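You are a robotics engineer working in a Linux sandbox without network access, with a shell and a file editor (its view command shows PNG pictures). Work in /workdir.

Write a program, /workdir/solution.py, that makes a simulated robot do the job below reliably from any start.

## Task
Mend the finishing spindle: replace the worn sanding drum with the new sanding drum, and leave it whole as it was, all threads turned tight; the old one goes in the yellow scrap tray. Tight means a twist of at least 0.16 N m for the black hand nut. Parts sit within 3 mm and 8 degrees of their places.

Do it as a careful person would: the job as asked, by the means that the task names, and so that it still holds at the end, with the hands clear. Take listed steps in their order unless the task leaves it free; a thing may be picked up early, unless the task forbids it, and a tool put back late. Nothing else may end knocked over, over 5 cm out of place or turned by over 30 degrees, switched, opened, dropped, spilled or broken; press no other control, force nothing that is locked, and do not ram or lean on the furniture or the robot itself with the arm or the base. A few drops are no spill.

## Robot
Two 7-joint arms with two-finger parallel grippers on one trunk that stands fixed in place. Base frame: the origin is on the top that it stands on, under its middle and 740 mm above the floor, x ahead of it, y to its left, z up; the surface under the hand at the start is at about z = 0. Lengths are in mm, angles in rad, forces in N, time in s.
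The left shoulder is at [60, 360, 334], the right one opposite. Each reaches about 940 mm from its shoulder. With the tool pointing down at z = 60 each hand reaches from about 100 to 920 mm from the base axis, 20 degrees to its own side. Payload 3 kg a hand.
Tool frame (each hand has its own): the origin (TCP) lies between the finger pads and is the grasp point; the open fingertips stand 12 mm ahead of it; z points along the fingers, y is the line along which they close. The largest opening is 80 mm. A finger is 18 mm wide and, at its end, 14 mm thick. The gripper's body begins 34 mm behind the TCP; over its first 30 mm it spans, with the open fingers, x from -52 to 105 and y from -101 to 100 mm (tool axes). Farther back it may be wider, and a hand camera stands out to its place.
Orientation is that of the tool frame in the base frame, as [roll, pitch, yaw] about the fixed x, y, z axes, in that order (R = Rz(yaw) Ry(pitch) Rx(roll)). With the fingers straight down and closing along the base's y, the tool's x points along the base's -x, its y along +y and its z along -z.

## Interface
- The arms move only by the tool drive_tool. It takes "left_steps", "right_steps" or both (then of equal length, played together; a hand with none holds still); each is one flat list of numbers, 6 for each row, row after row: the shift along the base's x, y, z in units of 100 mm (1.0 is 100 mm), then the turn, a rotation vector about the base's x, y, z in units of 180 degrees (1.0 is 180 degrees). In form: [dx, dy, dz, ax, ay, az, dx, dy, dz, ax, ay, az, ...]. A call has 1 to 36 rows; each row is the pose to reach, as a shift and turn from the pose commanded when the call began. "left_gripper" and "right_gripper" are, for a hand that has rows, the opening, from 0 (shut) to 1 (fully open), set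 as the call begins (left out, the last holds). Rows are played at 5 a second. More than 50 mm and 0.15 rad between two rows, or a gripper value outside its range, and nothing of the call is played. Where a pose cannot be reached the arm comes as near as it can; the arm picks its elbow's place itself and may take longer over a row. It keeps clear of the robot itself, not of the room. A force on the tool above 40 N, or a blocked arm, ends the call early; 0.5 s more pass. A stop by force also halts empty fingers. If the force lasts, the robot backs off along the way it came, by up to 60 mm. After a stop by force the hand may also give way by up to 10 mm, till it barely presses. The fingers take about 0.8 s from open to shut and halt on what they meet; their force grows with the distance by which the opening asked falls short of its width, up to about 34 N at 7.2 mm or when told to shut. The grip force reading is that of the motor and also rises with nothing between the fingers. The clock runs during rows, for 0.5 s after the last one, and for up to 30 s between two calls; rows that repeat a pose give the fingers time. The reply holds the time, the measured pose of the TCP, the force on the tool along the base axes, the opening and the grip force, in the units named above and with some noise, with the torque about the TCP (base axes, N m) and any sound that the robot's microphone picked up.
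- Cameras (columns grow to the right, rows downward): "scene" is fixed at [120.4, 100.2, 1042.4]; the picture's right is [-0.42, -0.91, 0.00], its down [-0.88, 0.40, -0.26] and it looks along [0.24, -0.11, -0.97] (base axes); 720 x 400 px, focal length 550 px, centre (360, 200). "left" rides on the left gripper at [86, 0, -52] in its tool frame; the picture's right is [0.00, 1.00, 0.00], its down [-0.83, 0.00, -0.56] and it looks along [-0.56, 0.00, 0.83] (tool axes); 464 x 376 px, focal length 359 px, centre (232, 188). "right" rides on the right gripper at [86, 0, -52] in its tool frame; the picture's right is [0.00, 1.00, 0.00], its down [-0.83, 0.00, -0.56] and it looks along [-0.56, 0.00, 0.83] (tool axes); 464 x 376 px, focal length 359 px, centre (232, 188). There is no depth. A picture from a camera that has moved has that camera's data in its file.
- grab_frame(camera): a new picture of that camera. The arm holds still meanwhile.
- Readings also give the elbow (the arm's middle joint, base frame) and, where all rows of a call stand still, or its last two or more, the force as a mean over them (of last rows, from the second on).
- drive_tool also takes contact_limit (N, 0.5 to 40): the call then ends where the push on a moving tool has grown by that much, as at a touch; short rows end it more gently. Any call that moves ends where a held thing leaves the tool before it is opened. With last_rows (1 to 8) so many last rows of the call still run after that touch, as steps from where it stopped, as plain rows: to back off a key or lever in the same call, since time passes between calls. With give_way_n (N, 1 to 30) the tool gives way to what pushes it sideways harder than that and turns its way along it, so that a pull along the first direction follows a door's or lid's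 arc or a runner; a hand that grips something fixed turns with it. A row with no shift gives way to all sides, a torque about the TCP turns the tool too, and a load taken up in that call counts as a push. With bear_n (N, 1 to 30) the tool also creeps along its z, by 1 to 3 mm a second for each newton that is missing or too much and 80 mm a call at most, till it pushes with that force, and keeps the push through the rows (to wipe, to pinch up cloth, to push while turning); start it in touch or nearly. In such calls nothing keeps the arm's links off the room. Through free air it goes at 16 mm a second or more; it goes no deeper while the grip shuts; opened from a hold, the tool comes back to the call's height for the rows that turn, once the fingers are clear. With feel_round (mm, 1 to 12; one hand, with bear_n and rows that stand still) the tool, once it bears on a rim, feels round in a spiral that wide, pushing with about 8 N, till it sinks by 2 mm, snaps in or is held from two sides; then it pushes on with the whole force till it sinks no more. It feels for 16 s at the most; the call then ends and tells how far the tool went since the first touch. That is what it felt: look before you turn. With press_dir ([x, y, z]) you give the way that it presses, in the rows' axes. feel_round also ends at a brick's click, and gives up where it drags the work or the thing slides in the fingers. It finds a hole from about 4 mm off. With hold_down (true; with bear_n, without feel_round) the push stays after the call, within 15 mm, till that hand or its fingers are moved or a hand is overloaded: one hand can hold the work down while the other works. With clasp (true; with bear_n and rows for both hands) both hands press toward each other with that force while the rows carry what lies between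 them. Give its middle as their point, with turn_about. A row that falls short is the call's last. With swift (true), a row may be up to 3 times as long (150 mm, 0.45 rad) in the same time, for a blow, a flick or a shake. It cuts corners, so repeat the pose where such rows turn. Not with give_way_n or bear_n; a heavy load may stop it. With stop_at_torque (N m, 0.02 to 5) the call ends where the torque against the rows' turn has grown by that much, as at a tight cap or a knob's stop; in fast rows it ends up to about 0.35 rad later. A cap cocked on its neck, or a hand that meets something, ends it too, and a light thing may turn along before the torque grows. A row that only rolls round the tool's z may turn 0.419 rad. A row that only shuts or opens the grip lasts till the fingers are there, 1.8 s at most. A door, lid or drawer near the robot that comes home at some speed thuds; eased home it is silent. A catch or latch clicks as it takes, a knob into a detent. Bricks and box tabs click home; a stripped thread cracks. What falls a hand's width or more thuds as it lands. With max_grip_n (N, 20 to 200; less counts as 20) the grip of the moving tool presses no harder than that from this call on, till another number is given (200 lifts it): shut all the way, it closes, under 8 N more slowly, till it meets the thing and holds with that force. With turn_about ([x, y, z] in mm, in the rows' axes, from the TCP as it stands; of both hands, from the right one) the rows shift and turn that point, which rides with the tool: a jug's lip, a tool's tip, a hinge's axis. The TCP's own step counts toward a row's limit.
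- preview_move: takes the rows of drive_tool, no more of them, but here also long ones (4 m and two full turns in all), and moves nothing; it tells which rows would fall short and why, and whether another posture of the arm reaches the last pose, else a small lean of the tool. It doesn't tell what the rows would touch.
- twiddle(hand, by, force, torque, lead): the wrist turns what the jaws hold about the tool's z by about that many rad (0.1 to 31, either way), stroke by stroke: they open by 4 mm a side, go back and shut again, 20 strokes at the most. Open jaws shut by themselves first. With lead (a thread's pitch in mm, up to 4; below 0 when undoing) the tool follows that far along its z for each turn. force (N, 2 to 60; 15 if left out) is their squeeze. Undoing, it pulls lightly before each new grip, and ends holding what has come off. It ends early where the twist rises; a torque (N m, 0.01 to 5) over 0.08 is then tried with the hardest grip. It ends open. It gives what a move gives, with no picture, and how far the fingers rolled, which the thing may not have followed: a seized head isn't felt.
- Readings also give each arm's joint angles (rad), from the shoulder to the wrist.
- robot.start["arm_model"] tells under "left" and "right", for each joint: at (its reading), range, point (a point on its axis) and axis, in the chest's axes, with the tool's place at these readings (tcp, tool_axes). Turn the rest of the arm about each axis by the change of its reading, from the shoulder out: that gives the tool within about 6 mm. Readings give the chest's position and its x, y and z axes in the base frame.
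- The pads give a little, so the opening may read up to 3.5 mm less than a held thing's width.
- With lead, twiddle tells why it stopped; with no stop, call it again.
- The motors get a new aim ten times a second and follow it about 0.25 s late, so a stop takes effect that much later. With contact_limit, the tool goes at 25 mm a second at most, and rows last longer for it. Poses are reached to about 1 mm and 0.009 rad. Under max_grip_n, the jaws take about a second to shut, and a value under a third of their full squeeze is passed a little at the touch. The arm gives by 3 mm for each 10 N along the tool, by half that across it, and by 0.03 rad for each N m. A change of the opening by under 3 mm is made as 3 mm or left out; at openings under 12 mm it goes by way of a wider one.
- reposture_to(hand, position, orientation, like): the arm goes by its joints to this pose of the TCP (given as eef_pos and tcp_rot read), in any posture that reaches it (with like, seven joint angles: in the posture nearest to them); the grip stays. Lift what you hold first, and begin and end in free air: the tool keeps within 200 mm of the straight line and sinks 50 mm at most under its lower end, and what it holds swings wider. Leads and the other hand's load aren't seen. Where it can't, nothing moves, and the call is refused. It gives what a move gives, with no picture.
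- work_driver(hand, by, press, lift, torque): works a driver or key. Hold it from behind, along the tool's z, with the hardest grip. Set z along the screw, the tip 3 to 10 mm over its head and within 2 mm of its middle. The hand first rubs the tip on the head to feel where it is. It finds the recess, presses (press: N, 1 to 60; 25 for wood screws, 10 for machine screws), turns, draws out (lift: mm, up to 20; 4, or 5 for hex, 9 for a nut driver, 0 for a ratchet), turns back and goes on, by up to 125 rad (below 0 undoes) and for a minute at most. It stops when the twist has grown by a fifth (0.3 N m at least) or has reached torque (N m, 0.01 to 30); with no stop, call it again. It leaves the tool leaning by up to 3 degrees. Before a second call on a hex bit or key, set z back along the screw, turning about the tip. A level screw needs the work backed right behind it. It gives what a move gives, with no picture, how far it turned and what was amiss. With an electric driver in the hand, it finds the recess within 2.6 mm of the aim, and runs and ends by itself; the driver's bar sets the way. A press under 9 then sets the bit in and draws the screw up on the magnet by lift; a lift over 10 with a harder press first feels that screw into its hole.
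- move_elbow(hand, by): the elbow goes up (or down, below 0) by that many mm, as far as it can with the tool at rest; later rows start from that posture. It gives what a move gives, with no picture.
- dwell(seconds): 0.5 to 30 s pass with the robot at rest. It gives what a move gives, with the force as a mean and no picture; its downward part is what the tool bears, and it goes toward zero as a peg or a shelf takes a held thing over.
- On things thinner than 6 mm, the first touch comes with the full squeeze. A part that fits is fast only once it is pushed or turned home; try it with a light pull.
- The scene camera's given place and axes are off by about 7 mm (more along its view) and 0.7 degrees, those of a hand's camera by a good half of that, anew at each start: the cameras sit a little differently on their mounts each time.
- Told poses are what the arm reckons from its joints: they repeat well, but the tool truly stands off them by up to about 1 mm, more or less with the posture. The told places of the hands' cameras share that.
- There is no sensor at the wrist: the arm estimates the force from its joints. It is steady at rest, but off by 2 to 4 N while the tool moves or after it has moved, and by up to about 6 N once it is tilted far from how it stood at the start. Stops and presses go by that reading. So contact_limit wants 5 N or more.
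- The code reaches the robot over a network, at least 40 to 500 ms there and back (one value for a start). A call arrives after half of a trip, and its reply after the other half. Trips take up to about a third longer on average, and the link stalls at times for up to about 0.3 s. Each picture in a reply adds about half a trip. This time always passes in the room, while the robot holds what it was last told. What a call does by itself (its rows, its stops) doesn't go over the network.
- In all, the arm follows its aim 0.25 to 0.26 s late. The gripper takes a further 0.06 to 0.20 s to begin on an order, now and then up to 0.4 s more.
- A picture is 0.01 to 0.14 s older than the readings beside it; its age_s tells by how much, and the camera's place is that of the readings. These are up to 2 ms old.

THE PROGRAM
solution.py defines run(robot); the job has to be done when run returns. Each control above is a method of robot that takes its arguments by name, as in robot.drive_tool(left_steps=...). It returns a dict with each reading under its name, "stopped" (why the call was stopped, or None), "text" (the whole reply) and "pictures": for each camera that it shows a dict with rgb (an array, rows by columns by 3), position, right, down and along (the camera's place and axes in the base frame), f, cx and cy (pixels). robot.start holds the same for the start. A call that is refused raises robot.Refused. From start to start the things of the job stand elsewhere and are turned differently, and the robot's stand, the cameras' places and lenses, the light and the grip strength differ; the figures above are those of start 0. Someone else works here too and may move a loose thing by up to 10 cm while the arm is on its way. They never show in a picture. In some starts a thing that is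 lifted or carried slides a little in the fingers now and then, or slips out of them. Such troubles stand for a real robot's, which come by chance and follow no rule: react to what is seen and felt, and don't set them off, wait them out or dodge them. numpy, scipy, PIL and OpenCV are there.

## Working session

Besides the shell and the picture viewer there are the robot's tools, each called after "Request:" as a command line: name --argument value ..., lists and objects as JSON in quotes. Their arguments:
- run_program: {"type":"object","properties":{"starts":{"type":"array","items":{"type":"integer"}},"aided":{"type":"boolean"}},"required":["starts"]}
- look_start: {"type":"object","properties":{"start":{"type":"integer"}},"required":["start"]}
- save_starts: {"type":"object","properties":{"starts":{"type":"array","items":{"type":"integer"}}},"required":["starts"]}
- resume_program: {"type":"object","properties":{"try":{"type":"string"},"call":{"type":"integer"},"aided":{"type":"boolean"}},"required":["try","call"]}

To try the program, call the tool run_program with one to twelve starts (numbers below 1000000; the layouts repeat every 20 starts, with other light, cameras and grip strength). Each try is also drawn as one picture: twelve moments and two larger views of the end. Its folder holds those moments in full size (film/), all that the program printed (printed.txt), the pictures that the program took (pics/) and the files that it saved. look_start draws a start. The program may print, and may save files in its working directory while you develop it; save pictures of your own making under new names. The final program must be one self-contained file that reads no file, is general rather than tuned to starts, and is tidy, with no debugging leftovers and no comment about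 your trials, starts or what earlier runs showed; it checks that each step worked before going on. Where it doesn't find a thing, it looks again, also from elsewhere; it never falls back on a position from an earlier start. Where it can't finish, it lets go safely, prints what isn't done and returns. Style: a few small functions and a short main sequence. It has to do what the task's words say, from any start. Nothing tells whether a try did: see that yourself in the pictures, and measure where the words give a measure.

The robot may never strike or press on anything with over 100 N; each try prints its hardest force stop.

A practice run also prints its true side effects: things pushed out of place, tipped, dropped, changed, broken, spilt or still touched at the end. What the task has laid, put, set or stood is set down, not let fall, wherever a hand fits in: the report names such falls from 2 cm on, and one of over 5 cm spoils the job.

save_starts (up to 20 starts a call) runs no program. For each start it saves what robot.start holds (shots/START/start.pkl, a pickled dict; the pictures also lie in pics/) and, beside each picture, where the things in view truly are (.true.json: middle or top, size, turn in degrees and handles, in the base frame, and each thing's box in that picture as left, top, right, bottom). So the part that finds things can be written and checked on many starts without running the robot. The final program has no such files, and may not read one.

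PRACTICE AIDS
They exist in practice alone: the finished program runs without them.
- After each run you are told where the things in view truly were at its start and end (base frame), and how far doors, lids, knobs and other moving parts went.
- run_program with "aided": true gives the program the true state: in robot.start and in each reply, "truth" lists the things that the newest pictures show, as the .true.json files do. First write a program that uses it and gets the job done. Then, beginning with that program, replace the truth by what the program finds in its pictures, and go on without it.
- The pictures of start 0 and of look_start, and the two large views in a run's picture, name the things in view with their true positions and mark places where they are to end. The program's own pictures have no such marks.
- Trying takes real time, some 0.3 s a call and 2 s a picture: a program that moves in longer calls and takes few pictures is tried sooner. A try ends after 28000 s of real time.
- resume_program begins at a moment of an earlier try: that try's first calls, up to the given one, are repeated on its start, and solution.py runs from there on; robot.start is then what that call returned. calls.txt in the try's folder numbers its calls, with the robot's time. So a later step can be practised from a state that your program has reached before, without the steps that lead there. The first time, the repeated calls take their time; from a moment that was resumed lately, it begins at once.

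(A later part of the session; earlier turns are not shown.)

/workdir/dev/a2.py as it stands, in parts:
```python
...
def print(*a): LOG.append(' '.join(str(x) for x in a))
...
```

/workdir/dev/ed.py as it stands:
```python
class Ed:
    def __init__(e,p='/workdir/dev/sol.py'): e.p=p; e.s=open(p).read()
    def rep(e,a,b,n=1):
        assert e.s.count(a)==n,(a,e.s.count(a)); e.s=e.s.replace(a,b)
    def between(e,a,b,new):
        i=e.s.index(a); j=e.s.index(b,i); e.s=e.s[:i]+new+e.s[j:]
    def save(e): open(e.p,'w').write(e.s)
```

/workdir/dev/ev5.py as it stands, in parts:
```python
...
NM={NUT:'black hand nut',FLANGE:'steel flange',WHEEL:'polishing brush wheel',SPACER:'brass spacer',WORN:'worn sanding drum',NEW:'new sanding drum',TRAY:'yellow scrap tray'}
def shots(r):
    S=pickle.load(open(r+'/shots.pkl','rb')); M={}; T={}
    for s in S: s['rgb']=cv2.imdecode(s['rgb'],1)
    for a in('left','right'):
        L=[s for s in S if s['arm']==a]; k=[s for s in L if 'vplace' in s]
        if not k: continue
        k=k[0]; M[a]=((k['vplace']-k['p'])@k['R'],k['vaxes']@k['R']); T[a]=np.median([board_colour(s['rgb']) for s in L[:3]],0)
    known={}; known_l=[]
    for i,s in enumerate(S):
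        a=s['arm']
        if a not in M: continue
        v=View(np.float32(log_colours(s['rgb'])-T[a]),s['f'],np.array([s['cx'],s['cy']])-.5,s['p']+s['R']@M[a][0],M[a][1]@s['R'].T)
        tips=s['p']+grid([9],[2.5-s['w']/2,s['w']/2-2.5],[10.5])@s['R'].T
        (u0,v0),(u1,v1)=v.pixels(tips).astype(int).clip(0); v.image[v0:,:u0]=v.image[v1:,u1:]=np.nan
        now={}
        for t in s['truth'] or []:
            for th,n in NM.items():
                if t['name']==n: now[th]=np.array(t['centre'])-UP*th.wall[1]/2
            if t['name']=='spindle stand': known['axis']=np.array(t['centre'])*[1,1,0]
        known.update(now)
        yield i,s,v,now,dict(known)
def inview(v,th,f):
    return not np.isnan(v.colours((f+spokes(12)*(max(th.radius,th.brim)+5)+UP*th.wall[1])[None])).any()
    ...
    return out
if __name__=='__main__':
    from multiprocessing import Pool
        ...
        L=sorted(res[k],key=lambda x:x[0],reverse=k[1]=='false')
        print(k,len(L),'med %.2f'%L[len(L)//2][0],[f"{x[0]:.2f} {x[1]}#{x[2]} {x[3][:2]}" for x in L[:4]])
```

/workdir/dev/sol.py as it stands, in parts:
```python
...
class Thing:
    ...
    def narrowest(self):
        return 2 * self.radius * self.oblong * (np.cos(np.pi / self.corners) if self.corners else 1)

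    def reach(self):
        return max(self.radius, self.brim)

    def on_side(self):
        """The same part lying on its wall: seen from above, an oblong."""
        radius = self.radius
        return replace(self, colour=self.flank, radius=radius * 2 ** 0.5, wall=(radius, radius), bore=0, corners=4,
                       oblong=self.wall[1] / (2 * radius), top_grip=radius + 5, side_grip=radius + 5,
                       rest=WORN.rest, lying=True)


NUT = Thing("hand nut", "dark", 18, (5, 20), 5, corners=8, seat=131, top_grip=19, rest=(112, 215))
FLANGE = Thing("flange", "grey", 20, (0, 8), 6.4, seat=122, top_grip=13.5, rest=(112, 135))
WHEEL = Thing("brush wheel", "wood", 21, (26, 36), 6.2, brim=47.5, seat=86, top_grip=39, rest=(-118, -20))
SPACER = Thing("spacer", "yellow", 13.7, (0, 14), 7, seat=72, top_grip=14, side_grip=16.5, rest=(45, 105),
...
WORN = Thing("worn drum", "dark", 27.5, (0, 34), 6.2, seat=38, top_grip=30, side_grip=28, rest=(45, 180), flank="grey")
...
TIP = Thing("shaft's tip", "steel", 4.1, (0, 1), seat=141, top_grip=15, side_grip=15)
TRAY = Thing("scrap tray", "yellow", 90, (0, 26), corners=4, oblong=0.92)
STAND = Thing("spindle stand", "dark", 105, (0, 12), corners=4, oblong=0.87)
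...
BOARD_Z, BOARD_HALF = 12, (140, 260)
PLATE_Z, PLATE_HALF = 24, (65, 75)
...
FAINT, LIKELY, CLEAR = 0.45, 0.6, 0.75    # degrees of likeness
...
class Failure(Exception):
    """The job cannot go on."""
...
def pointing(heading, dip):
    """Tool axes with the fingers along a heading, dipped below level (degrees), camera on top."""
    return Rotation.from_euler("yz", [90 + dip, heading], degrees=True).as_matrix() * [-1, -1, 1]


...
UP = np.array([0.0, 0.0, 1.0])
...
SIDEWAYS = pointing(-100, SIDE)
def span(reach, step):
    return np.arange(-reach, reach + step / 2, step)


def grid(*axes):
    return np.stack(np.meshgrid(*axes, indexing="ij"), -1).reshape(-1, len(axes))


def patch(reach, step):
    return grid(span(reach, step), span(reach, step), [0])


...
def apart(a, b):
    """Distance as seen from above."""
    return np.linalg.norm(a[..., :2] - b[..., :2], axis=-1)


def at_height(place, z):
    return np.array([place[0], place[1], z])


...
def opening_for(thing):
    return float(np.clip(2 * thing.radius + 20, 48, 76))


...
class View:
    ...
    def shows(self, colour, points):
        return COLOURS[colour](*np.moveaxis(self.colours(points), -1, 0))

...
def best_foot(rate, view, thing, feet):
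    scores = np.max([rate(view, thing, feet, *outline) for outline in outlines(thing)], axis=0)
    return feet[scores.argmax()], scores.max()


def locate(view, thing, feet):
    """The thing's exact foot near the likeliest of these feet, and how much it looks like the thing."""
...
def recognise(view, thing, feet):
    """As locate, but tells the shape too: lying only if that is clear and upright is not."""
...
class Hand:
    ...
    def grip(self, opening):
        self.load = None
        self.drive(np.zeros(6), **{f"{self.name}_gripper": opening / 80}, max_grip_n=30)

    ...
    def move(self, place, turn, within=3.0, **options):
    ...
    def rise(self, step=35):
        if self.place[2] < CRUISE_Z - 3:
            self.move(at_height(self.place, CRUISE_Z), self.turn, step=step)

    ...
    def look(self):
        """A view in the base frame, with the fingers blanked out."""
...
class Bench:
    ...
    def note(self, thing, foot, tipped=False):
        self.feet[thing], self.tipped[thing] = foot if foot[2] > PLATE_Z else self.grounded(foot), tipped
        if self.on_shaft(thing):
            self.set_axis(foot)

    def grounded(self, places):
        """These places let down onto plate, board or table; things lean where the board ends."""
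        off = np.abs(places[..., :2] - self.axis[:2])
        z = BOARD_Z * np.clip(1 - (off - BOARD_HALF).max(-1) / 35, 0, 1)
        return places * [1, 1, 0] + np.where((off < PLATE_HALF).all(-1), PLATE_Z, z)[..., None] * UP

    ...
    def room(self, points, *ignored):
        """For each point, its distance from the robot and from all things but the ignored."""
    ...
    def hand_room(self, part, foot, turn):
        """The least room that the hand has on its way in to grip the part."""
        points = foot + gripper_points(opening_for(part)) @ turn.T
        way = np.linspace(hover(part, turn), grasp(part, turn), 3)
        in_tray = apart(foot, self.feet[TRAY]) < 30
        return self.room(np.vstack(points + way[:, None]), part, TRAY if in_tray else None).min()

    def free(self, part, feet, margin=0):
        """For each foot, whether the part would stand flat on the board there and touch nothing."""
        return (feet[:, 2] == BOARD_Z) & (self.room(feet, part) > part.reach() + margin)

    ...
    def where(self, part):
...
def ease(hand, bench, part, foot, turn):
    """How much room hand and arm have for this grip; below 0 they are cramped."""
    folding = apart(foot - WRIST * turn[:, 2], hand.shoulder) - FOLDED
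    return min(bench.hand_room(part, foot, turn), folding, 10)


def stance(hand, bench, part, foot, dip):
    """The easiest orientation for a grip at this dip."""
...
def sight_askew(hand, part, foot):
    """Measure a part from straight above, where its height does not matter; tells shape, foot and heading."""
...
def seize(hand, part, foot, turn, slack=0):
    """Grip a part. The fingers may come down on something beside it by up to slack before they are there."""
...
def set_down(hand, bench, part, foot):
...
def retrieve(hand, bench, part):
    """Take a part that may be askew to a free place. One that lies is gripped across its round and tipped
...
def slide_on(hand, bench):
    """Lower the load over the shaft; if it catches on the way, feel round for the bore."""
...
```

Request:
run_program --starts '[420,423,425,428,432,437]' --aided true

```text
start 420: the program ran to its end; ended at 633 s after 280 calls; force stops 0; side effects: none; picture: runs/053_start420/film.png
truly, at the start (base frame, mm): new sanding drum middle [296.0, -122.0, 29.0], turned -14.0 degrees; polishing brush wheel middle [370.0, 60.0, 104.0], turned -90.0 degrees; steel flange middle [370.0, 60.0, 126.0], turned -90.0 degrees; black hand nut middle [370.0, 60.0, 141.0], turned -90.0 degrees; worn sanding drum middle [370.0, 60.0, 55.0], turned -90.0 degrees; scrap tray top [425.0, -115.0, 16.0], turned -90.0 degrees; spindle leaflet middle [630.0, 60.0, 133.0], turned -90.0 degrees; spindle stand middle [370.0, 60.0, 77.0], turned -90.0 degrees; spindle board middle [370.0, 60.0, 6.0], turned -90.0 degrees; yellow scrap tray middle [425.0, -115.0, 25.0], turned -90.0 degrees; blue work t-shirt middle [482.0, 543.0, 44.0], its own corners (two of the hem, then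 the upper outer ends) [[388.0, 535.0, 4.0], [492.0, 562.0, 2.0], [401.0, 414.0, 12.0], [413.0, 602.0, 1.0]], the middle of its top edge [592.0, 511.0, 4.0], 12% lying open; orange buffing cloth middle [486.0, -369.0, 15.0], its own corners [[435.0, -349.0, 1.0], [372.0, -402.0, 12.0], [586.0, -337.0, 1.0], [544.0, -268.0, 1.0]], 30% lying open
truly, at the end (base frame, mm): new sanding drum middle [296.0, -122.0, 29.0], turned -14.0 degrees; polishing brush wheel middle [370.0, 60.0, 104.0], turned -90.0 degrees; steel flange middle [370.0, 60.0, 126.0], turned -90.0 degrees; black hand nut middle [448.0, 272.0, 22.0], turned 105.0 degrees; worn sanding drum middle [370.0, 60.0, 55.0], turned -90.0 degrees; scrap tray top [425.0, -115.0, 16.0], turned -90.0 degrees; orange buffing cloth middle [486.0, -369.0, 15.0], its own corners [[435.0, -349.0, 1.0], [372.0, -402.0, 12.0], [586.0, -337.0, 1.0], [544.0, -268.0, 1.0]], 30% lying open
Stopped: the hand nut did not get to the rest. Not done: hand nut to the rest, flange to the rest, brush wheel to the rest, spacer to the rest, worn drum to the tray, new drum to the spindle, spacer to the spindle, brush wheel to the spindle, flange to the spindle, hand nut to the spindle

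start 423: the program ran to its end; ended at 443 s after 147 calls; force stops 0; side effects: none; picture: runs/053_start423/film.png
truly, at the start (base frame, mm): new sanding drum middle [284.0, -148.0, 29.0], turned 69.0 degrees; polishing brush wheel middle [370.0, 10.0, 104.0], turned -90.0 degrees; steel flange middle [370.0, 10.0, 126.0], turned -90.0 degrees; black hand nut middle [370.0, 10.0, 141.0], turned -90.0 degrees; scrap tray top [425.0, -165.0, 16.0], turned -90.0 degrees; spindle leaflet middle [635.0, 9.0, 133.0], turned -91.0 degrees; orange buffing cloth middle [486.0, -419.0, 15.0], its own corners [[435.0, -399.0, 1.0], [372.0, -452.0, 12.0], [586.0, -387.0, 1.0], [544.0, -318.0, 1.0]], 30% lying open; blue work t-shirt middle [482.0, 493.0, 44.0], its own corners (two of the hem, then the upper outer ends) [[388.0, 485.0, 4.0], [493.0, 511.0, 2.0], [401.0, 364.0, 12.0], [413.0, 552.0, 1.0]], the middle of its top edge [592.0, 461.0, 4.0], 12% lying open; spindle stand middle [370.0, 10.0, 77.0], turned -90.0 degrees; yellow scrap tray middle [425.0, -165.0, 25.0], turned -90.0 degrees; spindle board middle [370.0, 10.0, 6.0], turned -90.0 degrees
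truly, at the end (base frame, mm): new sanding drum middle [284.0, -148.0, 29.0], turned 69.0 degrees; polishing brush wheel middle [370.0, 10.0, 104.0], turned -90.0 degrees; steel flange middle [370.0, 10.0, 126.0], turned -90.0 degrees; black hand nut middle [484.0, 227.0, 22.0], turned 118.0 degrees; scrap tray top [425.0, -165.0, 16.0], turned -90.0 degrees; blue work t-shirt middle [482.0, 493.0, 44.0], its own corners (two of the hem, then the upper outer ends) [[388.0, 485.0, 4.0], [493.0, 511.0, 2.0], [401.0, 364.0, 12.0], [413.0, 552.0, 1.0]], the middle of its top edge [592.0, 461.0, 4.0], 12% lying open; orange buffing cloth middle [486.0, -419.0, 15.0], its own corners [[435.0, -399.0, 1.0], [372.0, -452.0, 12.0], [586.0, -387.0, 1.0], [544.0, -318.0, 1.0]], 30% lying open
Stopped: the hand nut could not be put down. Not done: hand nut to the rest, flange to the rest, brush wheel to the rest, spacer to the rest, worn drum to the tray, new drum to the spindle, spacer to the spindle, brush wheel to the spindle, flange to the spindle, hand nut to the spindle

start 425: the program ran to its end; ended at 1064 s after 541 calls; force stops 0; side effects: spindle flange was dropped, not set down; spindle brush was dropped, not set down; picture: runs/053_start425/film.png
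truly, at the start (base frame, mm): new sanding drum middle [235.0, -125.0, 29.0], turned -90.0 degrees; polishing brush wheel middle [320.0, 10.0, 104.0], turned -90.0 degrees; steel flange middle [320.0, 10.0, 126.0], turned -90.0 degrees; black hand nut middle [320.0, 10.0, 141.0], turned -90.0 degrees; worn sanding drum middle [320.0, 10.0, 55.0], turned -90.0 degrees; scrap tray top [375.0, -165.0, 16.0], turned -90.0 degrees; spindle leaflet middle [583.0, 12.0, 133.0], turned -88.0 degrees; orange buffing cloth middle [436.0, -419.0, 15.0], its own corners [[385.0, -399.0, 1.0], [322.0, -452.0, 12.0], [536.0, -387.0, 1.0], [494.0, -318.0, 1.0]], 30% lying open; spindle stand middle [320.0, 10.0, 77.0], turned -90.0 degrees; spindle board middle [320.0, 10.0, 6.0], turned -90.0 degrees; yellow scrap tray middle [375.0, -165.0, 25.0], turned -90.0 degrees
truly, at the end (base frame, mm): new sanding drum middle [235.0, -125.0, 29.0], turned -90.0 degrees; brass spacer middle [320.0, 10.0, 79.0], turned -90.0 degrees; polishing brush wheel middle [201.0, 81.0, 30.0], turned -113.0 degrees; steel flange middle [433.0, 145.0, 16.0], turned -23.0 degrees; black hand nut middle [432.0, 225.0, 22.0], turned 12.0 degrees; worn sanding drum middle [320.0, 10.0, 55.0], turned -90.0 degrees; scrap tray top [375.0, -165.0, 16.0], turned -90.0 degrees; orange buffing cloth middle [436.0, -419.0, 15.0], its own corners [[385.0, -399.0, 1.0], [322.0, -452.0, 12.0], [536.0, -387.0, 1.0], [494.0, -318.0, 1.0]], 30% lying open
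Stopped: lab end. Not done: spacer to the rest, worn drum to the tray, new drum to the spindle, spacer to the spindle, brush wheel to the spindle, flange to the spindle, hand nut to the spindle

start 428: the program ran to its end; ended at 573 s after 230 calls; force stops 0; side effects: none; picture: runs/053_start428/film.png
truly, at the start (base frame, mm): new sanding drum middle [301.0, 10.0, 29.0], turned 50.0 degrees; polishing brush wheel middle [370.0, 160.0, 104.0], turned -90.0 degrees; steel flange middle [370.0, 160.0, 126.0], turned -90.0 degrees; black hand nut middle [370.0, 160.0, 141.0], turned -90.0 degrees; worn sanding drum middle [370.0, 160.0, 55.0], turned -90.0 degrees; scrap tray top [425.0, -15.0, 16.0], turned -90.0 degrees; yellow scrap tray middle [425.0, -15.0, 25.0], turned -90.0 degrees; orange buffing cloth middle [486.0, -269.0, 15.0], its own corners [[435.0, -249.0, 1.0], [372.0, -302.0, 12.0], [586.0, -237.0, 1.0], [544.0, -168.0, 1.0]], 30% lying open; spindle leaflet middle [628.0, 220.0, 133.0], turned -91.0 degrees; spindle stand middle [370.0, 160.0, 77.0], turned -90.0 degrees
truly, at the end (base frame, mm): new sanding drum middle [301.0, 10.0, 29.0], turned 50.0 degrees; polishing brush wheel middle [370.0, 160.0, 104.0], turned -90.0 degrees; steel flange middle [370.0, 160.0, 126.0], turned -90.0 degrees; black hand nut middle [449.0, 132.0, 24.0], turned -62.0 degrees; worn sanding drum middle [370.0, 160.0, 55.0], turned -90.0 degrees; scrap tray top [425.0, -15.0, 16.0], turned -90.0 degrees; orange buffing cloth middle [486.0, -269.0, 15.0], its own corners [[435.0, -249.0, 1.0], [372.0, -302.0, 12.0], [586.0, -237.0, 1.0], [544.0, -168.0, 1.0]], 30% lying open
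Stopped: the left hand met something. Not done: hand nut to the rest, flange to the rest, brush wheel to the rest, spacer to the rest, worn drum to the tray, new drum to the spindle, spacer to the spindle, brush wheel to the spindle, flange to the spindle, hand nut to the spindle

start 432: the program ran to its end; ended at 949 s after 546 calls; force stops 0; side effects: none; picture: runs/053_start432/film.png
truly, at the start (base frame, mm): new sanding drum middle [155.0, -170.0, 29.0], turned 162.0 degrees; polishing brush wheel middle [270.0, 10.0, 104.0], turned -90.0 degrees; steel flange middle [270.0, 10.0, 126.0], turned -90.0 degrees; black hand nut middle [270.0, 10.0, 141.0], turned -90.0 degrees; scrap tray top [325.0, -165.0, 16.0], turned -90.0 degrees; spindle leaflet middle [532.0, 66.0, 133.0], turned -88.0 degrees; yellow scrap tray middle [325.0, -165.0, 25.0], turned -90.0 degrees; spindle stand middle [270.0, 10.0, 77.0], turned -90.0 degrees; orange buffing cloth middle [386.0, -419.0, 15.0], its own corners [[335.0, -399.0, 1.0], [272.0, -452.0, 12.0], [486.0, -387.0, 1.0], [444.0, -318.0, 1.0]], 30% lying open; spindle board middle [270.0, 10.0, 6.0], turned -90.0 degrees
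truly, at the end (base frame, mm): new sanding drum middle [155.0, -170.0, 29.0], turned 162.0 degrees; polishing brush wheel middle [270.0, 10.0, 104.0], turned -90.0 degrees; steel flange middle [270.0, 10.0, 126.0], turned -90.0 degrees; black hand nut middle [283.0, 132.0, 22.0], turned 112.0 degrees; scrap tray top [325.0, -165.0, 16.0], turned -90.0 degrees; blue work t-shirt middle [382.0, 493.0, 44.0], its own corners (two of the hem, then the upper outer ends) [[288.0, 485.0, 4.0], [393.0, 512.0, 2.0], [301.0, 364.0, 12.0], [313.0, 552.0, 1.0]], the middle of its top edge [492.0, 461.0, 4.0], 12% lying open; orange buffing cloth middle [386.0, -419.0, 15.0], its own corners [[335.0, -399.0, 1.0], [272.0, -452.0, 12.0], [486.0, -387.0, 1.0], [444.0, -318.0, 1.0]], 30% lying open
Stopped: the hand nut did not get to the rest. Not done: hand nut to the rest, flange to the rest, brush wheel to the rest, spacer to the rest, worn drum to the tray, new drum to the spindle, spacer to the spindle, brush wheel to the spindle, flange to the spindle, hand nut to the spindle

start 437: the program ran to its end; ended at 328 s after 96 calls; force stops 0; side effects: none; picture: runs/053_start437/film.png
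truly, at the start (base frame, mm): new sanding drum middle [184.0, -216.0, 29.0], turned -35.0 degrees; polishing brush wheel middle [320.0, -40.0, 104.0], turned -90.0 degrees; steel flange middle [320.0, -40.0, 126.0], turned -90.0 degrees; black hand nut middle [320.0, -40.0, 141.0], turned -90.0 degrees; scrap tray top [375.0, -215.0, 16.0], turned -90.0 degrees; orange buffing cloth middle [436.0, -469.0, 15.0], its own corners [[385.0, -449.0, 1.0], [322.0, -502.0, 12.0], [536.0, -437.0, 1.0], [494.0, -368.0, 1.0]], 30% lying open; spindle leaflet middle [578.0, -45.0, 133.0], turned -89.0 degrees; yellow scrap tray middle [375.0, -215.0, 25.0], turned -90.0 degrees; spindle stand middle [320.0, -40.0, 77.0], turned -90.0 degrees; spindle board middle [320.0, -40.0, 6.0], turned -90.0 degrees
truly, at the end (base frame, mm): new sanding drum middle [184.0, -216.0, 29.0], turned -35.0 degrees; polishing brush wheel middle [320.0, -40.0, 104.0], turned -90.0 degrees; steel flange middle [320.0, -40.0, 126.0], turned -90.0 degrees; black hand nut middle [327.0, 51.0, 26.0], turned 35.0 degrees; worn sanding drum middle [320.0, -40.0, 55.0], turned -90.0 degrees; scrap tray top [375.0, -215.0, 16.0], turned -90.0 degrees; blue work t-shirt middle [432.0, 443.0, 44.0], its own corners (two of the hem, then the upper outer ends) [[338.0, 435.0, 4.0], [442.0, 462.0, 2.0], [351.0, 314.0, 12.0], [363.0, 502.0, 1.0]], the middle of its top edge [542.0, 411.0, 4.0], 12% lying open; orange buffing cloth middle [436.0, -469.0, 15.0], its own corners [[385.0, -449.0, 1.0], [322.0, -502.0, 12.0], [536.0, -437.0, 1.0], [494.0, -368.0, 1.0]], 30% lying open
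Stopped: there is no room for the hand at the hand nut. Not done: hand nut to the rest, flange to the rest, brush wheel to the rest, spacer to the rest, worn drum to the tray, new drum to the spindle, spacer to the spindle, brush wheel to the spindle, flange to the spindle, hand nut to the spindle
```

```bash
cd /workdir && cat > dev/pr.sh <<'E'
#!/bin/bash
for r in /workdir/runs/$1_*; do echo == ${r##*/}; grep PRINT $r/log.txt | cut -c7-130 | grep -v "^\[back\|^\[toss [rl]\|^Stopped" | sed 's/; trying again//; s/\.0//g' | uniq -c | head -${2:-40}; done
E
chmod +x dev/pr.sh; dev/pr.sh 053
```

```text
== 053_start420
      1 [landed ([456, 227, 22], 0) found [458. 226.  12.] tipped False]
      1 [landed ([448, 272, 22], 180) found [374.  64. 140.] tipped False]
     12 hand nut: the fingers missed it
      1 [FAILED the hand nut did not get to the rest ([448, 272, 22], 180)]
== 053_start423
      1 [landed ([410, 96, 29], 151) found [409.  93.  12.] tipped False]
      1 hand nut: it did not come to stand where it should
      1 [FAILED the hand nut could not be put down ([410, 96, 29], 151)]
== 053_start425
      1 [landed ([406, 175, 22], 0) found [406. 175.  12.] tipped False]
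      1 [landed ([380, 126, 22], 0) found [380. 126.  12.] tipped False]
      1 [landed ([359, 83, 34], 0) found [361.  85.  12.] tipped False]
      1 [landed ([281, 154, 22], 0) found [281. 154.  12.] tipped False]
      1 [landed ([396, 100, 16], 0) found [396. 100.  12.] tipped False]
      1 [landed ([374, 74, 28], 0) found [374.  74.  24.] tipped False]
      1 [landed ([353, 156, 16], 0) found [354. 156.  12.] tipped False]
      1 [landed ([159, 54, 19], 178) found [161.  52.   5.] tipped False]
      1 [landed ([241, 51, 37], 156) found [235.  49.  12.] tipped False]
      1 [toss failed it slipped out of the fingers]
      1 [landed ([216, 80, 30], 179) found [217.  78.  12.] tipped False]
== 053_start428
      1 [landed ([435, 283, 22], 0) found [437. 283.  12.] tipped False]
      1 [landed ([467, 346, 22], 0) found [469. 346.  12.] tipped False]
      1 [landed ([449, 132, 24], 15) found [453. 132.  12.] tipped False]
      6 hand nut: the left hand met something
      1 [FAILED the left hand met something ([449, 132, 24], 15)]
== 053_start432
      1 [landed ([295, 140, 22], 0) found [296. 139.  12.] tipped False]
      1 [landed ([358, 176, 22], 0) found [358. 175.  12.] tipped False]
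      1 [landed ([340, 146, 22], 0) found [341. 145.  12.] tipped False]
      1 [landed ([283, 132, 22], 180) found [276.   6. 140.] tipped False]
     12 hand nut: it was not where it had been
      1 [FAILED the hand nut did not get to the rest ([283, 132, 22], 180)]
== 053_start437
      1 [landed ([329, 48, 24], 16) found [331.  46.  12.] tipped False]
      1 hand nut: it slipped out of the fingers
      1 [FAILED there is no room for the hand at the hand nut ([327, 51, 26], 29)]
```

```bash
cd /workdir && for r in 428 437 423; do echo == $r; n=$(grep -n "landed" runs/053_start$r/log.txt | tail -1 | cut -d: -f1); sed -n $n,$((n+75))p runs/053_start$r/log.txt | grep -v "repos\|3[78][0-9]\.[0-9]\] w=" | sed -E 's/ q=.*el=\[[^]]*\]//; s/t=[0-9.]+ left drive//; s/stopped in row.*(touch|limit|held).*/STOP \1/' | cut -c1-130 | head -24; done; grep -h "SEE.*search" runs/04[0-9]_*/log.txt runs/05*/log.txt | grep -E " (38|72|86|122|140)\. *\] err" | sed -E 's/ +/ /g' | cut -c1-120 | awk '{k=$4 $5; c[k]++; if (c[k]<=9) print}'
```

```text
== 428
PRINT [landed ([449.0, 132.0, 24.0], 15) found [453. 132.  12.] tipped False]
144  p=[479.8, 147.6, 200.2] w=56.2 gf=0.1 F=[0.7, -0.9, -0.7]  
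145  p=[479.7, 147.7, 83.1] w=56.2 gf=0.0 F=[0.6, -1.5, 0.0] lim 
  SEE #22 near hand nut like 0.86 at [452.2 132.8  12. ] err [3.2 0.8] true ([449.0, 132.0, 24.0], 15)
147  p=[478.7, 148.2, 83.0] w=56.2 gf=0.1 F=[0.7, -0.4, -0.5] lim 
148  p=[454.6, 134.0, 38.8] w=56.2 gf=0.0 F=[1.0, -1.3, -0.4] lim 
PRINT hand nut: the left hand met something; trying again
149  p=[454.6, 134.1, 38.8] w=56.2 gf=0.0 F=[0.7, -1.6, -0.6]  
150  p=[454.3, 134.5, 200.3] w=56.2 gf=0.1 F=[0.6, -1.5, -0.2]  
151  p=[454.5, 134.4, 200.1] w=56.2 gf=0.0 F=[0.7, -1.3, -0.3]  
155  p=[478.3, 147.9, 199.8] w=56.2 gf=0.0 F=[0.6, -1.3, -0.8]  
156  p=[478.8, 148.5, 83.4] w=56.2 gf=0.1 F=[0.6, -1.0, 0.5] lim 
  SEE #24 near hand nut like 0.90 at [452.3 132.8  12. ] err [3.3 0.8] true ([449.0, 132.0, 24.0], 15)
158  p=[479.0, 147.8, 83.5] w=56.2 gf=0.2 F=[0.9, 0.3, 1.5] lim 
159  p=[454.8, 133.9, 38.6] w=56.2 gf=0.1 F=[0.9, -2.0, -0.5] lim 
PRINT hand nut: the left hand met something; trying again
160  p=[454.9, 134.0, 38.6] w=56.2 gf=0.1 F=[0.6, -2.1, -0.8]  
161  p=[454.9, 134.4, 199.9] w=56.2 gf=0.1 F=[1.7, -1.5, -1.1]  
162  p=[454.9, 134.4, 199.6] w=56.2 gf=0.0 F=[1.6, -1.6, -1.2]  
167  p=[478.6, 147.4, 200.1] w=56.2 gf=0.1 F=[0.6, -0.4, -1.3]  
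168  p=[479.1, 148.4, 83.2] w=56.2 gf=0.1 F=[1.2, -1.9, -1.4] lim 
  SEE #26 near hand nut like 0.88 at [452.4 132.9  12. ] err [3.4 0.9] true ([449.0, 132.0, 24.0], 15)
170  p=[479.1, 148.5, 83.3] w=56.2 gf=0.0 F=[1.3, -1.7, -1.4] lim 
171  p=[455.9, 133.9, 38.8] w=56.2 gf=0.0 F=[0.5, -1.9, 1.0] lim 
== 437
PRINT [landed ([329.0, 48.0, 24.0], 16) found [331.  46.  12.] tipped False]
  REV #11 hand nut 0.76
  SEE #12 near hand nut like 0.83 at [328.4  47.6  12. ] err [-0.6 -0.4] true ([329.0, 48.0, 24.0], 16)
74  p=[368.1, 70.4, 199.6] w=60.7 gf=0.1 F=[0.1, 2.2, -0.7]  
75  p=[367.4, 70.6, 72.0] w=60.7 gf=0.0 F=[-0.1, -0.2, 2.2] lim 
76  p=[368.3, 70.0, 71.4] w=60.7 gf=0.1 F=[-2.8, 1.0, 2.4] lim 
77  p=[329.5, 47.7, 38.8] w=60.7 gf=0.0 F=[-1.1, -0.3, 1.7] lim 
78  p=[329.4, 47.8, 40.8] w=60.7 gf=0.0 F=[-2.7, -0.5, 0.3]  
79  p=[329.0, 47.6, 42.3] w=35.1 gf=30.0 F=[-3.7, 1.2, 5.7]  
80  p=[328.9, 48.3, 60.8] w=0.4 gf=0.1 F=[-1.5, 0.6, -0.4]  ['STOP held
PRINT hand nut: it slipped out of the fingers; trying again
81  p=[328.6, 48.0, 60.8] w=56.2 gf=0.1 F=[-1.5, 2.1, 0.1]  
82  p=[328.4, 48.4, 200.4] w=56.2 gf=0.1 F=[-1.9, -0.4, 0.7]  
  SEE #13 search hand nut like 0.86 at [324.7  51.9  12. ] err [-2.3  0.9] true ([327.0, 51.0, 26.0], 29)
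  REV #14 hand nut 0.75
PRINT [FAILED there is no room for the hand at the hand nut ([327.0, 51.0, 26.0], 29)]
PRINT Stopped: there is no room for the hand at the hand nut. Not done: hand nut to the rest, flange to the rest, brush wheel to t
== 423
PRINT [landed ([410.0, 96.0, 29.0], 151) found [409.  93.  12.] tipped False]
  REV #16 hand nut 0.38
  SEE #17 search hand nut like 0.48 at [409.2  92.9  12. ] err [-0.8 -3.1] true ([410.0, 96.0, 29.0], 151)
  SEE #18 search hand nut like 0.48 at [406.2  93.5  12. ] err [-3.8 -2.5] true ([410.0, 96.0, 29.0], 151)
  SEE #19 search hand nut like 0.36 at [413.1  96.1  12. ] err [3.1 0.1] true ([410.0, 96.0, 29.0], 151)
  SEE #20 search hand nut like 0.43 at [409.9  93.9  12. ] err [-0.1 -2.1] true ([410.0, 96.0, 29.0], 151)
  SEE #21 search hand nut like 0.45 at [407.   78.1  24. ] err [ -3.  -17.9] true ([410.0, 96.0, 29.0], 151)
  SEE #22 search hand nut like 0.38 at [413.8  97.2  12. ] err [3.8 1.2] true ([410.0, 96.0, 29.0], 151)
  SEE #23 near hand nut like 0.48 at [409.1  92.6  12. ] err [-0.9 -3.4] true ([410.0, 96.0, 29.0], 151)
122  p=[446.8, 119.1, 199.7] w=60.7 gf=0.2 F=[-1.5, 1.3, 0.6]  
123  p=[446.6, 119.0, 71.2] w=60.7 gf=0.0 F=[-1.2, 2.7, 1.6] lim 
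124  p=[409.1, 91.9, 38.5] w=60.7 gf=0.0 F=[-1.7, 1.0, 7.5] lim 
125  p=[410.4, 91.4, 38.3] w=60.7 gf=0.0 F=[-2.1, 1.7, 2.3] lim 
126  p=[410.5, 91.7, 40.4] w=60.7 gf=0.1 F=[-2.4, 2.1, 1.4]  
127  p=[410.5, 91.7, 40.2] w=36.1 gf=26.9 F=[-2.3, 1.9, 1.5]  
128  p=[410.2, 92.1, 199.7] w=36.1 gf=27.2 F=[-2.1, 2.4, 0.7]  
129  p=[482.8, 226.6, 200.2] w=36.1 gf=27.5 F=[-0.8, 3.0, -0.4]  
130  p=[483.7, 227.3, 52.4] w=36.1 gf=27.1 F=[0.9, 4.1, 1.0] lim 
131  p=[482.9, 226.5, 51.9] w=36.1 gf=26.9 F=[-0.3, 3.7, 0.7] lim 
132  p=[483.5, 227.6, 39.4] w=33.9 gf=19.0 F=[1.5, 2.8, 3.5] lim 
133  p=[483.0, 226.7, 39.2] w=33.9 gf=27.8 F=[1.5, 2.6, 1.2] lim 
PRINT hand nut: it did not come to stand where it should; trying again
134  p=[483.0, 227.7, 200.0] w=33.9 gf=27.1 F=[1.0, 3.3, -0.5]  
135  p=[483.3, 226.8, 52.0] w=33.7 gf=27.6 F=[1.4, 4.5, 1.3] lim 
 SEE #8 search hand nut like 0.86 at [368.6 60.5 140. ] err [-1.4 0.5] true ([370.0, 60.0, 150.0], 0)
 SEE #11 search hand nut like 0.83 at [366. 62.6 140. ] err [-0. 0.6] true ([366.0, 62.0, 150.0], 0)
 SEE #14 search hand nut like 0.84 at [365.3 63.2 140. ] err [-0.7 1.2] true ([366.0, 62.0, 150.0], 0)
 SEE #20 search flange like 1.00 at [360.5 64.3 122. ] err [-0.5 1.3] true ([361.0, 63.0, 126.0], 0)
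 SEE #23 search flange like 1.00 at [360.8 64.2 122. ] err [-0.2 1.2] true ([361.0, 63.0, 126.0], 0)
 SEE #26 search flange like 1.00 at [360.7 63.5 122. ] err [-0.3 0.5] true ([361.0, 63.0, 126.0], 0)
 SEE #8 search hand nut like 0.87 at [269.8 10.9 140. ] err [-0.2 0.9] true ([270.0, 10.0, 150.0], 0)
 SEE #11 search hand nut like 0.87 at [269. 11.1 140. ] err [-1. 1.1] true ([270.0, 10.0, 150.0], 0)
 SEE #14 search hand nut like 0.87 at [269.1 10.8 140. ] err [-0.9 0.8] true ([270.0, 10.0, 150.0], 0)
 SEE #20 search flange like 1.00 at [270.5 10.7 122. ] err [0.5 0.7] true ([270.0, 10.0, 126.0], 0)
 SEE #23 search flange like 1.00 at [270. 10.2 122. ] err [0. 0.2] true ([270.0, 10.0, 126.0], 0)
 SEE #26 search flange like 1.00 at [270.1 10.6 122. ] err [-0.9 0.6] true ([271.0, 10.0, 126.0], 0)
 SEE #8 search hand nut like 0.87 at [320.9 161.1 140. ] err [0.9 1.1] true ([320.0, 160.0, 150.0], 0)
 SEE #16 search hand nut like 0.88 at [297.1 158.2 140. ] err [1.1 1.2] true ([296.0, 157.0, 150.0], 0)
 SEE #19 search hand nut like 0.67 at [288. 161.9 140. ] err [1. 0.9] true ([287.0, 161.0, 150.0], 0)
 SEE #26 search flange like 1.00 at [287.9 162.4 122. ] err [0.9 1.4] true ([287.0, 161.0, 126.0], 0)
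 SEE #29 search flange like 1.00 at [287.8 162.5 122. ] err [0.8 1.5] true ([287.0, 161.0, 126.0], 0)
 SEE #32 search flange like 1.00 at [287.8 162.4 122. ] err [0.8 1.4] true ([287.0, 161.0, 126.0], 0)
 SEE #37 search new drum like 0.67 at [268.3 9.2 38. ] err [-1.7 -0.8] true ([270.0, 10.0, 55.0], 0)
 SEE #38 search new drum like 0.71 at [273. 8.1 38. ] err [ 3. -1.9] true ([270.0, 10.0, 55.0], 0)
 SEE #39 search new drum like 0.71 at [269.6 9.3 38. ] err [-0.4 -0.7] true ([270.0, 10.0, 55.0], 0)
 SEE #40 search new drum like 0.73 at [268.2 9.1 38. ] err [-1.8 -0.9] true ([270.0, 10.0, 55.0], 0)
 SEE #41 search new drum like 0.75 at [271.4 7.5 38. ] err [ 1.4 -2.5] true ([270.0, 10.0, 55.0], 0)
 SEE #42 search new drum like 0.74 at [269.1 9. 38. ] err [-0.9 -1. ] true ([270.0, 10.0, 55.0], 0)
 SEE #20 search spacer like 0.94 at [317.5 161.6 72. ] err [-2.5 1.6] true ([320.0, 160.0, 79.0], 0)
 SEE #42 search new drum like 0.67 at [315.3 160.9 38. ] err [-4.7 0.9] true ([320.0, 160.0, 55.0], 0)
 SEE #43 search new drum like 0.68 at [317.6 160. 38. ] err [-2.4 0. ] true ([320.0, 160.0, 55.0], 0)
 SEE #44 search new drum like 0.68 at [319.3 163. 38. ] err [-0.7 3. ] true ([320.0, 160.0, 55.0], 0)
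 SEE #17 search brush wheel like 1.00 at [370.7 60. 86. ] err [0.7 0. ] true ([370.0, 60.0, 104.0], 0)
 SEE #36 search worn drum like 0.30 at [364.9 -34.7 38. ] err [ 8.9 -207.7] true ([356.0, 173.0, 40.0], 90)
 SEE #33 search spacer like 0.53 at [261.4 15.5 72. ] err [-53.6 -99.5] true ([315.0, 115.0, 19.0], 0)
 SEE #72 search worn drum like 0.38 at [261.3 15. 38. ] err [ -63.7 -192. ] true ([325.0, 207.0, 40.0], 90)
```

```bash
cd /workdir && cat > tmp/p3.py <<'E'
import sys; sys.path.insert(0,'/workdir/dev')
from ed import Ed
e=Ed()
e.rep('''ABOVE, LEANING, SIDE = 90, 58, 38         # degrees by which the fingers dip below level in a grip
''','')
e.rep('''import Rotation


@dataclass(frozen''','''import Rotation

BEYOND, ABOVE, LEANING, SIDE = 116, 90, 58, 38   # degrees by which the fingers dip below level in a grip


@dataclass(frozen''')
e.rep('''    lying: bool = False
''','''    lying: bool = False
    dips: tuple = ((ABOVE, ABOVE), (LEANING, LEANING), (SIDE, SIDE))   # grips and releases that leave it upright
''')
e.between('    def on_side(self):','NUT = Thing(','''    def fallen(self):
        """The part's other shapes: on its wall it is an oblong from above; upside down, the nut shows its collar."""
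        radius, length = self.narrowest() / 2, self.wall[1] - self.wall[0]
        if self.flank:
            yield replace(self, colour=self.flank, radius=radius * 2 ** 0.5, wall=(radius, radius), bore=0, corners=4,
                          oblong=length / (2 * radius), top_grip=radius + 4, side_grip=radius + 5, rest=WORN.rest,
                          lying=True, dips=((LEANING, BEYOND), (ABOVE, SIDE), (SIDE, BEYOND)))
        if self is NUT:
            yield replace(self, colour="yellow", radius=11, wall=(15, 20), corners=0, brim=17.5, top_grip=14,
                          rest=WORN.rest, dips=((SIDE, BEYOND), (ABOVE, ABOVE), (LEANING, LEANING)))


''')
e.rep(''', rest=(112, 215))''',''', rest=(112, 215), flank="dark")''')
e.rep("    if turn is SIDEWAYS:\n","    if turn is SIDEWAYS and thing.side_grip:\n")
e.rep("(thing.top_grip + 6 * np.linalg.norm(lean)) * UP","(thing.top_grip + min(3, 7 * np.linalg.norm(lean))) * UP")
e.rep("self.opening < 2 * part.radius + 3","self.opening < 2 * part.reach() + 3")
e.between('def recognise(','# ---------------------------------------------------------------- a hand','''def recognise(view, thing, feet):
    """As locate, but tells the shape too: a fallen one only if that is clear and the upright one is not."""
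    finds, loose = [(*locate(view, thing, feet), thing)], feet[feet[:, 2] <= PLATE_Z]
    if finds[0][1] < CLEAR and len(loose):
        fallen = [(*locate(view, shape, loose), shape) for shape in thing.fallen()]
        finds += [find for find in fallen if find[1] > CLEAR]
    return max(finds, key=lambda find: find[1])


''')
e.between('    def free(self','    def rest(self','''    def free(self, part, feet):
        """For each foot, whether the part would stand flat on the board there and touch nothing."""
        return (feet[:, 2] == BOARD_Z) & (self.room(feet, part) > part.reach() + 4)

''')
e.rep("self.free(part, feet, 4)","self.free(part, feet)")
e.rep('''< 20 else "astray"
''','''< 20 else "astray"

    def askew(self, part):
        """Whether a part has tipped over or may be leaning on something."""
        if self.where(part) in ("spindle", "rest"):
            return False
        return self.tipped[part] or not self.free(part, self.feet[part][None])[0]
''')
e.rep('''    seen, score = locate(hand.look(), thing, foot + patch(6 if before_plate else 16, 2))
    if score > FAINT and apart(seen, foot) < 15:
        bench.note(thing, seen)
        return True
''','''    seen, score, shape = recognise(hand.look(), thing, foot + patch(6 if before_plate else 16, 2))
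    if shape is thing and score > FAINT and apart(seen, foot) < 15:
        bench.note(thing, seen)
        return True
''')
e.rep('''            raise
        hand.move(hand.place + 2 * UP, turn)
''','''            raise
''')
e.between('def retrieve(','def slide_on(','''def retrieve(hand, bench, part):
    """Take a part that is askew to a free place, tipping it toward upright on the way.
    Where there is no room for a grip that does this, it gets there as it lies, for the next try."""
    shape, foot, heading = sight_askew(hand, part, bench.feet.pop(part))
    grips = [(pointing(heading + yaw + skew, dip), release) for yaws in ((0, 180), (90, 270))
             for skew in (0, -15, 15, -30, 30, 45) for dip, release in shape.dips for yaw in yaws]
    grips = [(turn, release) for turn, release in grips if within_roll(hand, foot, turn)]
    turn, release = max(grips, key=lambda grip: min(2, ease(hand, bench, shape, foot, grip[0])))
    if bench.hand_room(shape, foot + 10 * UP, turn) < -4:
        raise Failure(f"there is no room for the hand at the {part.name}")
    hand.grip(opening_for(part) + 5)
    seize(hand, shape, foot, turn, slack=14)
    hand.load, hand.dip = shape, release
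    hand.rise(step=12)
    set_down(hand, bench, part, bench.rest(shape))


''')
e.save()
E
python3 tmp/p3.py; cat dev/kin.py | head -70
```

```text
import numpy as np, pickle
from scipy.spatial.transform import Rotation as Rot
from scipy.optimize import least_squares
S=pickle.load(open('/workdir/shots/0/start.pkl','rb'))
def fk(hand,q,S=S):
    m=S['arm_model'][hand]
    R=np.eye(3);t=np.zeros(3);pts=[]
    for p,a,q0,qi in zip(m['point'],m['axis'],m['at'],q):
        p=np.array(p);a=np.array(a)/np.linalg.norm(a)
        pts.append(R@p+t)
        Ri=Rot.from_rotvec(a*(qi-q0)).as_matrix()
        t=t+R@(p-Ri@p);R=R@Ri
    c=np.array([0,0,334.])
    return R@np.array(m['tcp'])+t+c, R@np.array(m['tool_axes']).T, np.array(pts)+c
def tool(head,dip):
    """fingers point toward heading (deg), dip below horizontal; camera on top"""
    h,a=np.radians([head,dip])
    z=np.array([np.cos(h)*np.cos(a),np.sin(h)*np.cos(a),-np.sin(a)])
    x=np.array([np.cos(h)*np.sin(a),np.sin(h)*np.sin(a),np.cos(a)])
    return np.c_[x,np.cross(z,x),z]
def ik(hand,p,R,q0,w=0.0):
    rg=np.array(S['arm_model'][hand]['range'])
    mid=rg.mean(1);half=(rg[:,1]-rg[:,0])/2
    def f(q):
        P,Rr,_=fk(hand,q)
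        return np.r_[(P-p),300*Rot.from_matrix(Rr@R.T).as_rotvec(),w*((q-mid)/half)**4]
    r=least_squares(f,np.clip(q0,rg[:,0]+1e-3,rg[:,1]-1e-3),bounds=(rg[:,0],rg[:,1]),max_nfev=60)
    return r.x,np.linalg.norm(r.fun[:6]),np.min(np.minimum(r.x-rg[:,0],rg[:,1]-r.x))
```

```bash
cd /workdir && cat > tmp/p4.py <<'E'
import sys; sys.path.insert(0,'/workdir/dev')
from ed import Ed
e=Ed()
e.rep("SIDE = 116, 90","SIDE = 114, 90")
e.rep("rest=WORN.rest, dips=((SIDE, BEYOND)","rest=(60, 140), dips=((SIDE, BEYOND)")
e.rep("top_grip=39, rest=(-118, -20))","top_grip=39, rest=(-118, -20),\n              dips=Thing.dips[:2])")
e.between('def retrieve(','    if bench.hand_room(shape, foot + 10','''def righting_grips(hand, bench, shape, foot, heading):
    """Orientations for a grip, each with the dip for the release; those that stand the part up come first."""
    if not shape.lying:
        return [(stance(hand, bench, shape, foot, dip), release) for dip, release in shape.dips]
    grips = [(pointing(heading + yaw + side, dip), release)
             for yaw in (0, -20, 20, 90, 70, 110) for dip, release in shape.dips for side in (0, 180)]
    return [(turn, release) for turn, release in grips if turn[:2, 0] @ (hand.shoulder - foot)[:2] > 0]


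def retrieve(hand, bench, part):
    """Take a part that is askew to a free place, tipping it toward upright if there is room for such a grip."""
    shape, foot, heading = sight_askew(hand, part, bench.feet.pop(part))
    turn, release = max(righting_grips(hand, bench, shape, foot, heading),
                        key=lambda grip: min(2, ease(hand, bench, shape, foot, grip[0])))
''')
e.save()
E
python3 tmp/p4.py; cat > dev/ev8.py <<'E'
import sys,os; sys.path.insert(0,'/workdir/dev')
from ev5 import *
def ev(r,every=4):
    out=[]; n=0
    if not os.path.exists(r+'/shots.pkl'): return out
    for i,s,v,now,known in shots(r):
        if 'axis' not in known: continue
        n+=1
        b=Bench(); b.axis=known['axis']; b.feet={k:f for k,f in known.items() if k!='axis'}; b.feet[TIP]=at_height(b.axis,141)
        th=NUT
        t=[t for t in s['truth'] or [] if t['name']==NM[th]]
        if t and apart(now[th],b.axis)>20 and inview(v,th,now[th]) and (t[0]['tilt']>5 or n%every==0):
            feet=b.grounded(now[th])+patch(8,4)+(1,1,0)
            for k,sh in enumerate((th,*th.fallen())):
                out.append((f"tilt{round(t[0]['tilt']/30)*30:03d} {'near' if s['p'][2]<350 else 'far'}",f"shape{k}",best_foot(likeness,v,sh,feet)[1],r[-12:],i,(now[th]-b.axis).round()))
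        if n%every or s['p'][2]<350 or s['arm']!='left' or FLANGE not in known or known[FLANGE][2]<100: continue
        feet=at_height(s['p'],12)+grid(span(240,4),span(280,4),[0]); feet=b.grounded(feet[feet[:,0]<b.axis[0]+158])
        feet=feet[b.room(feet+20*UP,th,TRAY,STAND)>th.radius-10]
        own=apart(feet,known[th])<th.radius+25 if th in known else np.zeros(len(feet),bool)
        for k,sh in enumerate(th.fallen()):
            col=v.shows(sh.colour,(feet+sh.wall[1]*UP+(8,0,0))[:,None])[:,0]
            m=~own&col
            if m.any():
                f,sc=best_foot(likeness,v,sh,feet[m]); out.append(('false',f"shape{k+1}",sc,r[-12:],i,(f-b.axis).round()))
    return out
if __name__=='__main__':
    from multiprocessing import Pool
    R=sorted(sum((glob.glob('/workdir/runs/'+a) for a in sys.argv[1:]),[]))
    res=defaultdict(list)
    for o in Pool(2).map(ev,R):
        for x in o: res[x[:2]].append(x[2:])
    for k in sorted(res):
        L=sorted(res[k],key=lambda x:x[0],reverse=True)
        print(k,len(L),'min %.2f med %.2f'%(L[-1][0],L[len(L)//2][0]),[f"{x[0]:.2f} {x[1]}#{x[2]} {x[3][:2]}" for x in L[:3 if k[0]=='false' else 1]])
E
time python3 dev/ev8.py '053*' '052_start412'
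```

```text
('false', 'shape1') 80 min 0.30 med 0.38 ['0.54 053_start420#35 [ 38. 439.]', '0.52 052_start412#251 [157. 246.]', '0.50 053_start420#23 [ 38. 444.]']
('false', 'shape2') 63 min 0.00 med 0.00 ['0.14 052_start412#279 [114. 424.]', '0.10 052_start412#283 [104. 396.]', '0.10 052_start412#267 [110. 424.]']
('tilt000 far', 'shape0') 38 min 0.84 med 0.99 ['1.00 052_start412#47 [113. 214.]']
('tilt000 far', 'shape1') 38 min 0.57 med 0.74 ['1.00 052_start412#47 [113. 214.]']
('tilt000 far', 'shape2') 38 min 0.00 med 0.00 ['0.02 052_start412#67 [113. 214.]']
('tilt000 near', 'shape0') 17 min 0.80 med 0.93 ['1.00 053_start425#31 [-39. 144.]']
('tilt000 near', 'shape1') 17 min 0.49 med 0.81 ['1.00 053_start425#31 [-39. 144.]']
('tilt000 near', 'shape2') 17 min 0.00 med 0.00 ['0.06 053_start428#26 [ 79. -28.]']
('tilt030 far', 'shape0') 5 min 0.74 med 0.74 ['0.86 053_start437#13 [ 7. 91.]']
('tilt030 far', 'shape1') 5 min 0.46 med 0.49 ['0.53 053_start437#13 [ 7. 91.]']
('tilt030 far', 'shape2') 5 min 0.00 med 0.00 ['0.00 053_start437#10 [ 9. 88.]']
('tilt090 far', 'shape0') 14 min 0.35 med 0.39 ['0.51 052_start412#218 [ 73. 191.]']
('tilt090 far', 'shape1') 14 min 0.78 med 0.87 ['0.91 052_start412#213 [ 73. 191.]']
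('tilt090 far', 'shape2') 14 min 0.00 med 0.06 ['0.23 052_start412#211 [ 73. 191.]']
('tilt120 far', 'shape0') 14 min 0.23 med 0.46 ['0.50 052_start412#272 [ 40. 175.]']
('tilt120 far', 'shape1') 14 min 0.41 med 0.47 ['0.63 052_start412#276 [ 40. 175.]']
('tilt120 far', 'shape2') 14 min 0.16 med 0.41 ['0.77 052_start412#272 [ 40. 175.]']
('tilt120 near', 'shape0') 1 min 0.53 med 0.53 ['0.53 052_start412#266 [ 41. 175.]']
('tilt120 near', 'shape1') 1 min 0.55 med 0.55 ['0.55 052_start412#266 [ 41. 175.]']
('tilt120 near', 'shape2') 1 min 0.78 med 0.78 ['0.78 052_start412#266 [ 41. 175.]']
('tilt150 far', 'shape0') 26 min 0.34 med 0.48 ['0.57 052_start412#244 [ 55. 190.]']
('tilt150 far', 'shape1') 26 min 0.28 med 0.53 ['0.77 052_start412#248 [ 55. 190.]']
('tilt150 far', 'shape2') 26 min 0.41 med 0.53 ['0.75 053_start423#19 [40. 86.]']
('tilt150 near', 'shape0') 1 min 0.59 med 0.59 ['0.59 052_start412#237 [ 55. 190.]']
('tilt150 near', 'shape1') 1 min 0.61 med 0.61 ['0.61 052_start412#237 [ 55. 190.]']
('tilt150 near', 'shape2') 1 min 0.44 med 0.44 ['0.44 052_start412#237 [ 55. 190.]']
('tilt180 far', 'shape0') 145 min 0.32 med 0.48 ['0.58 053_start432#73 [ 13. 122.]']
('tilt180 far', 'shape1') 145 min 0.42 med 0.51 ['0.61 052_start412#165 [ 30. 138.]']
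('tilt180 far', 'shape2') 145 min 0.37 med 0.66 ['1.00 052_start412#236 [ 78. 319.]']
('tilt180 near', 'shape0') 20 min 0.56 med 0.57 ['0.66 052_start412#198 [ 43. 163.]']
('tilt180 near', 'shape1') 20 min 0.54 med 0.59 ['0.67 052_start412#208 [113. 214.]']
('tilt180 near', 'shape2') 20 min 0.69 med 0.75 ['0.91 052_start412#198 [ 43. 163.]']
real	0m11.762s
user	0m19.490s
sys	0m0.962s
```

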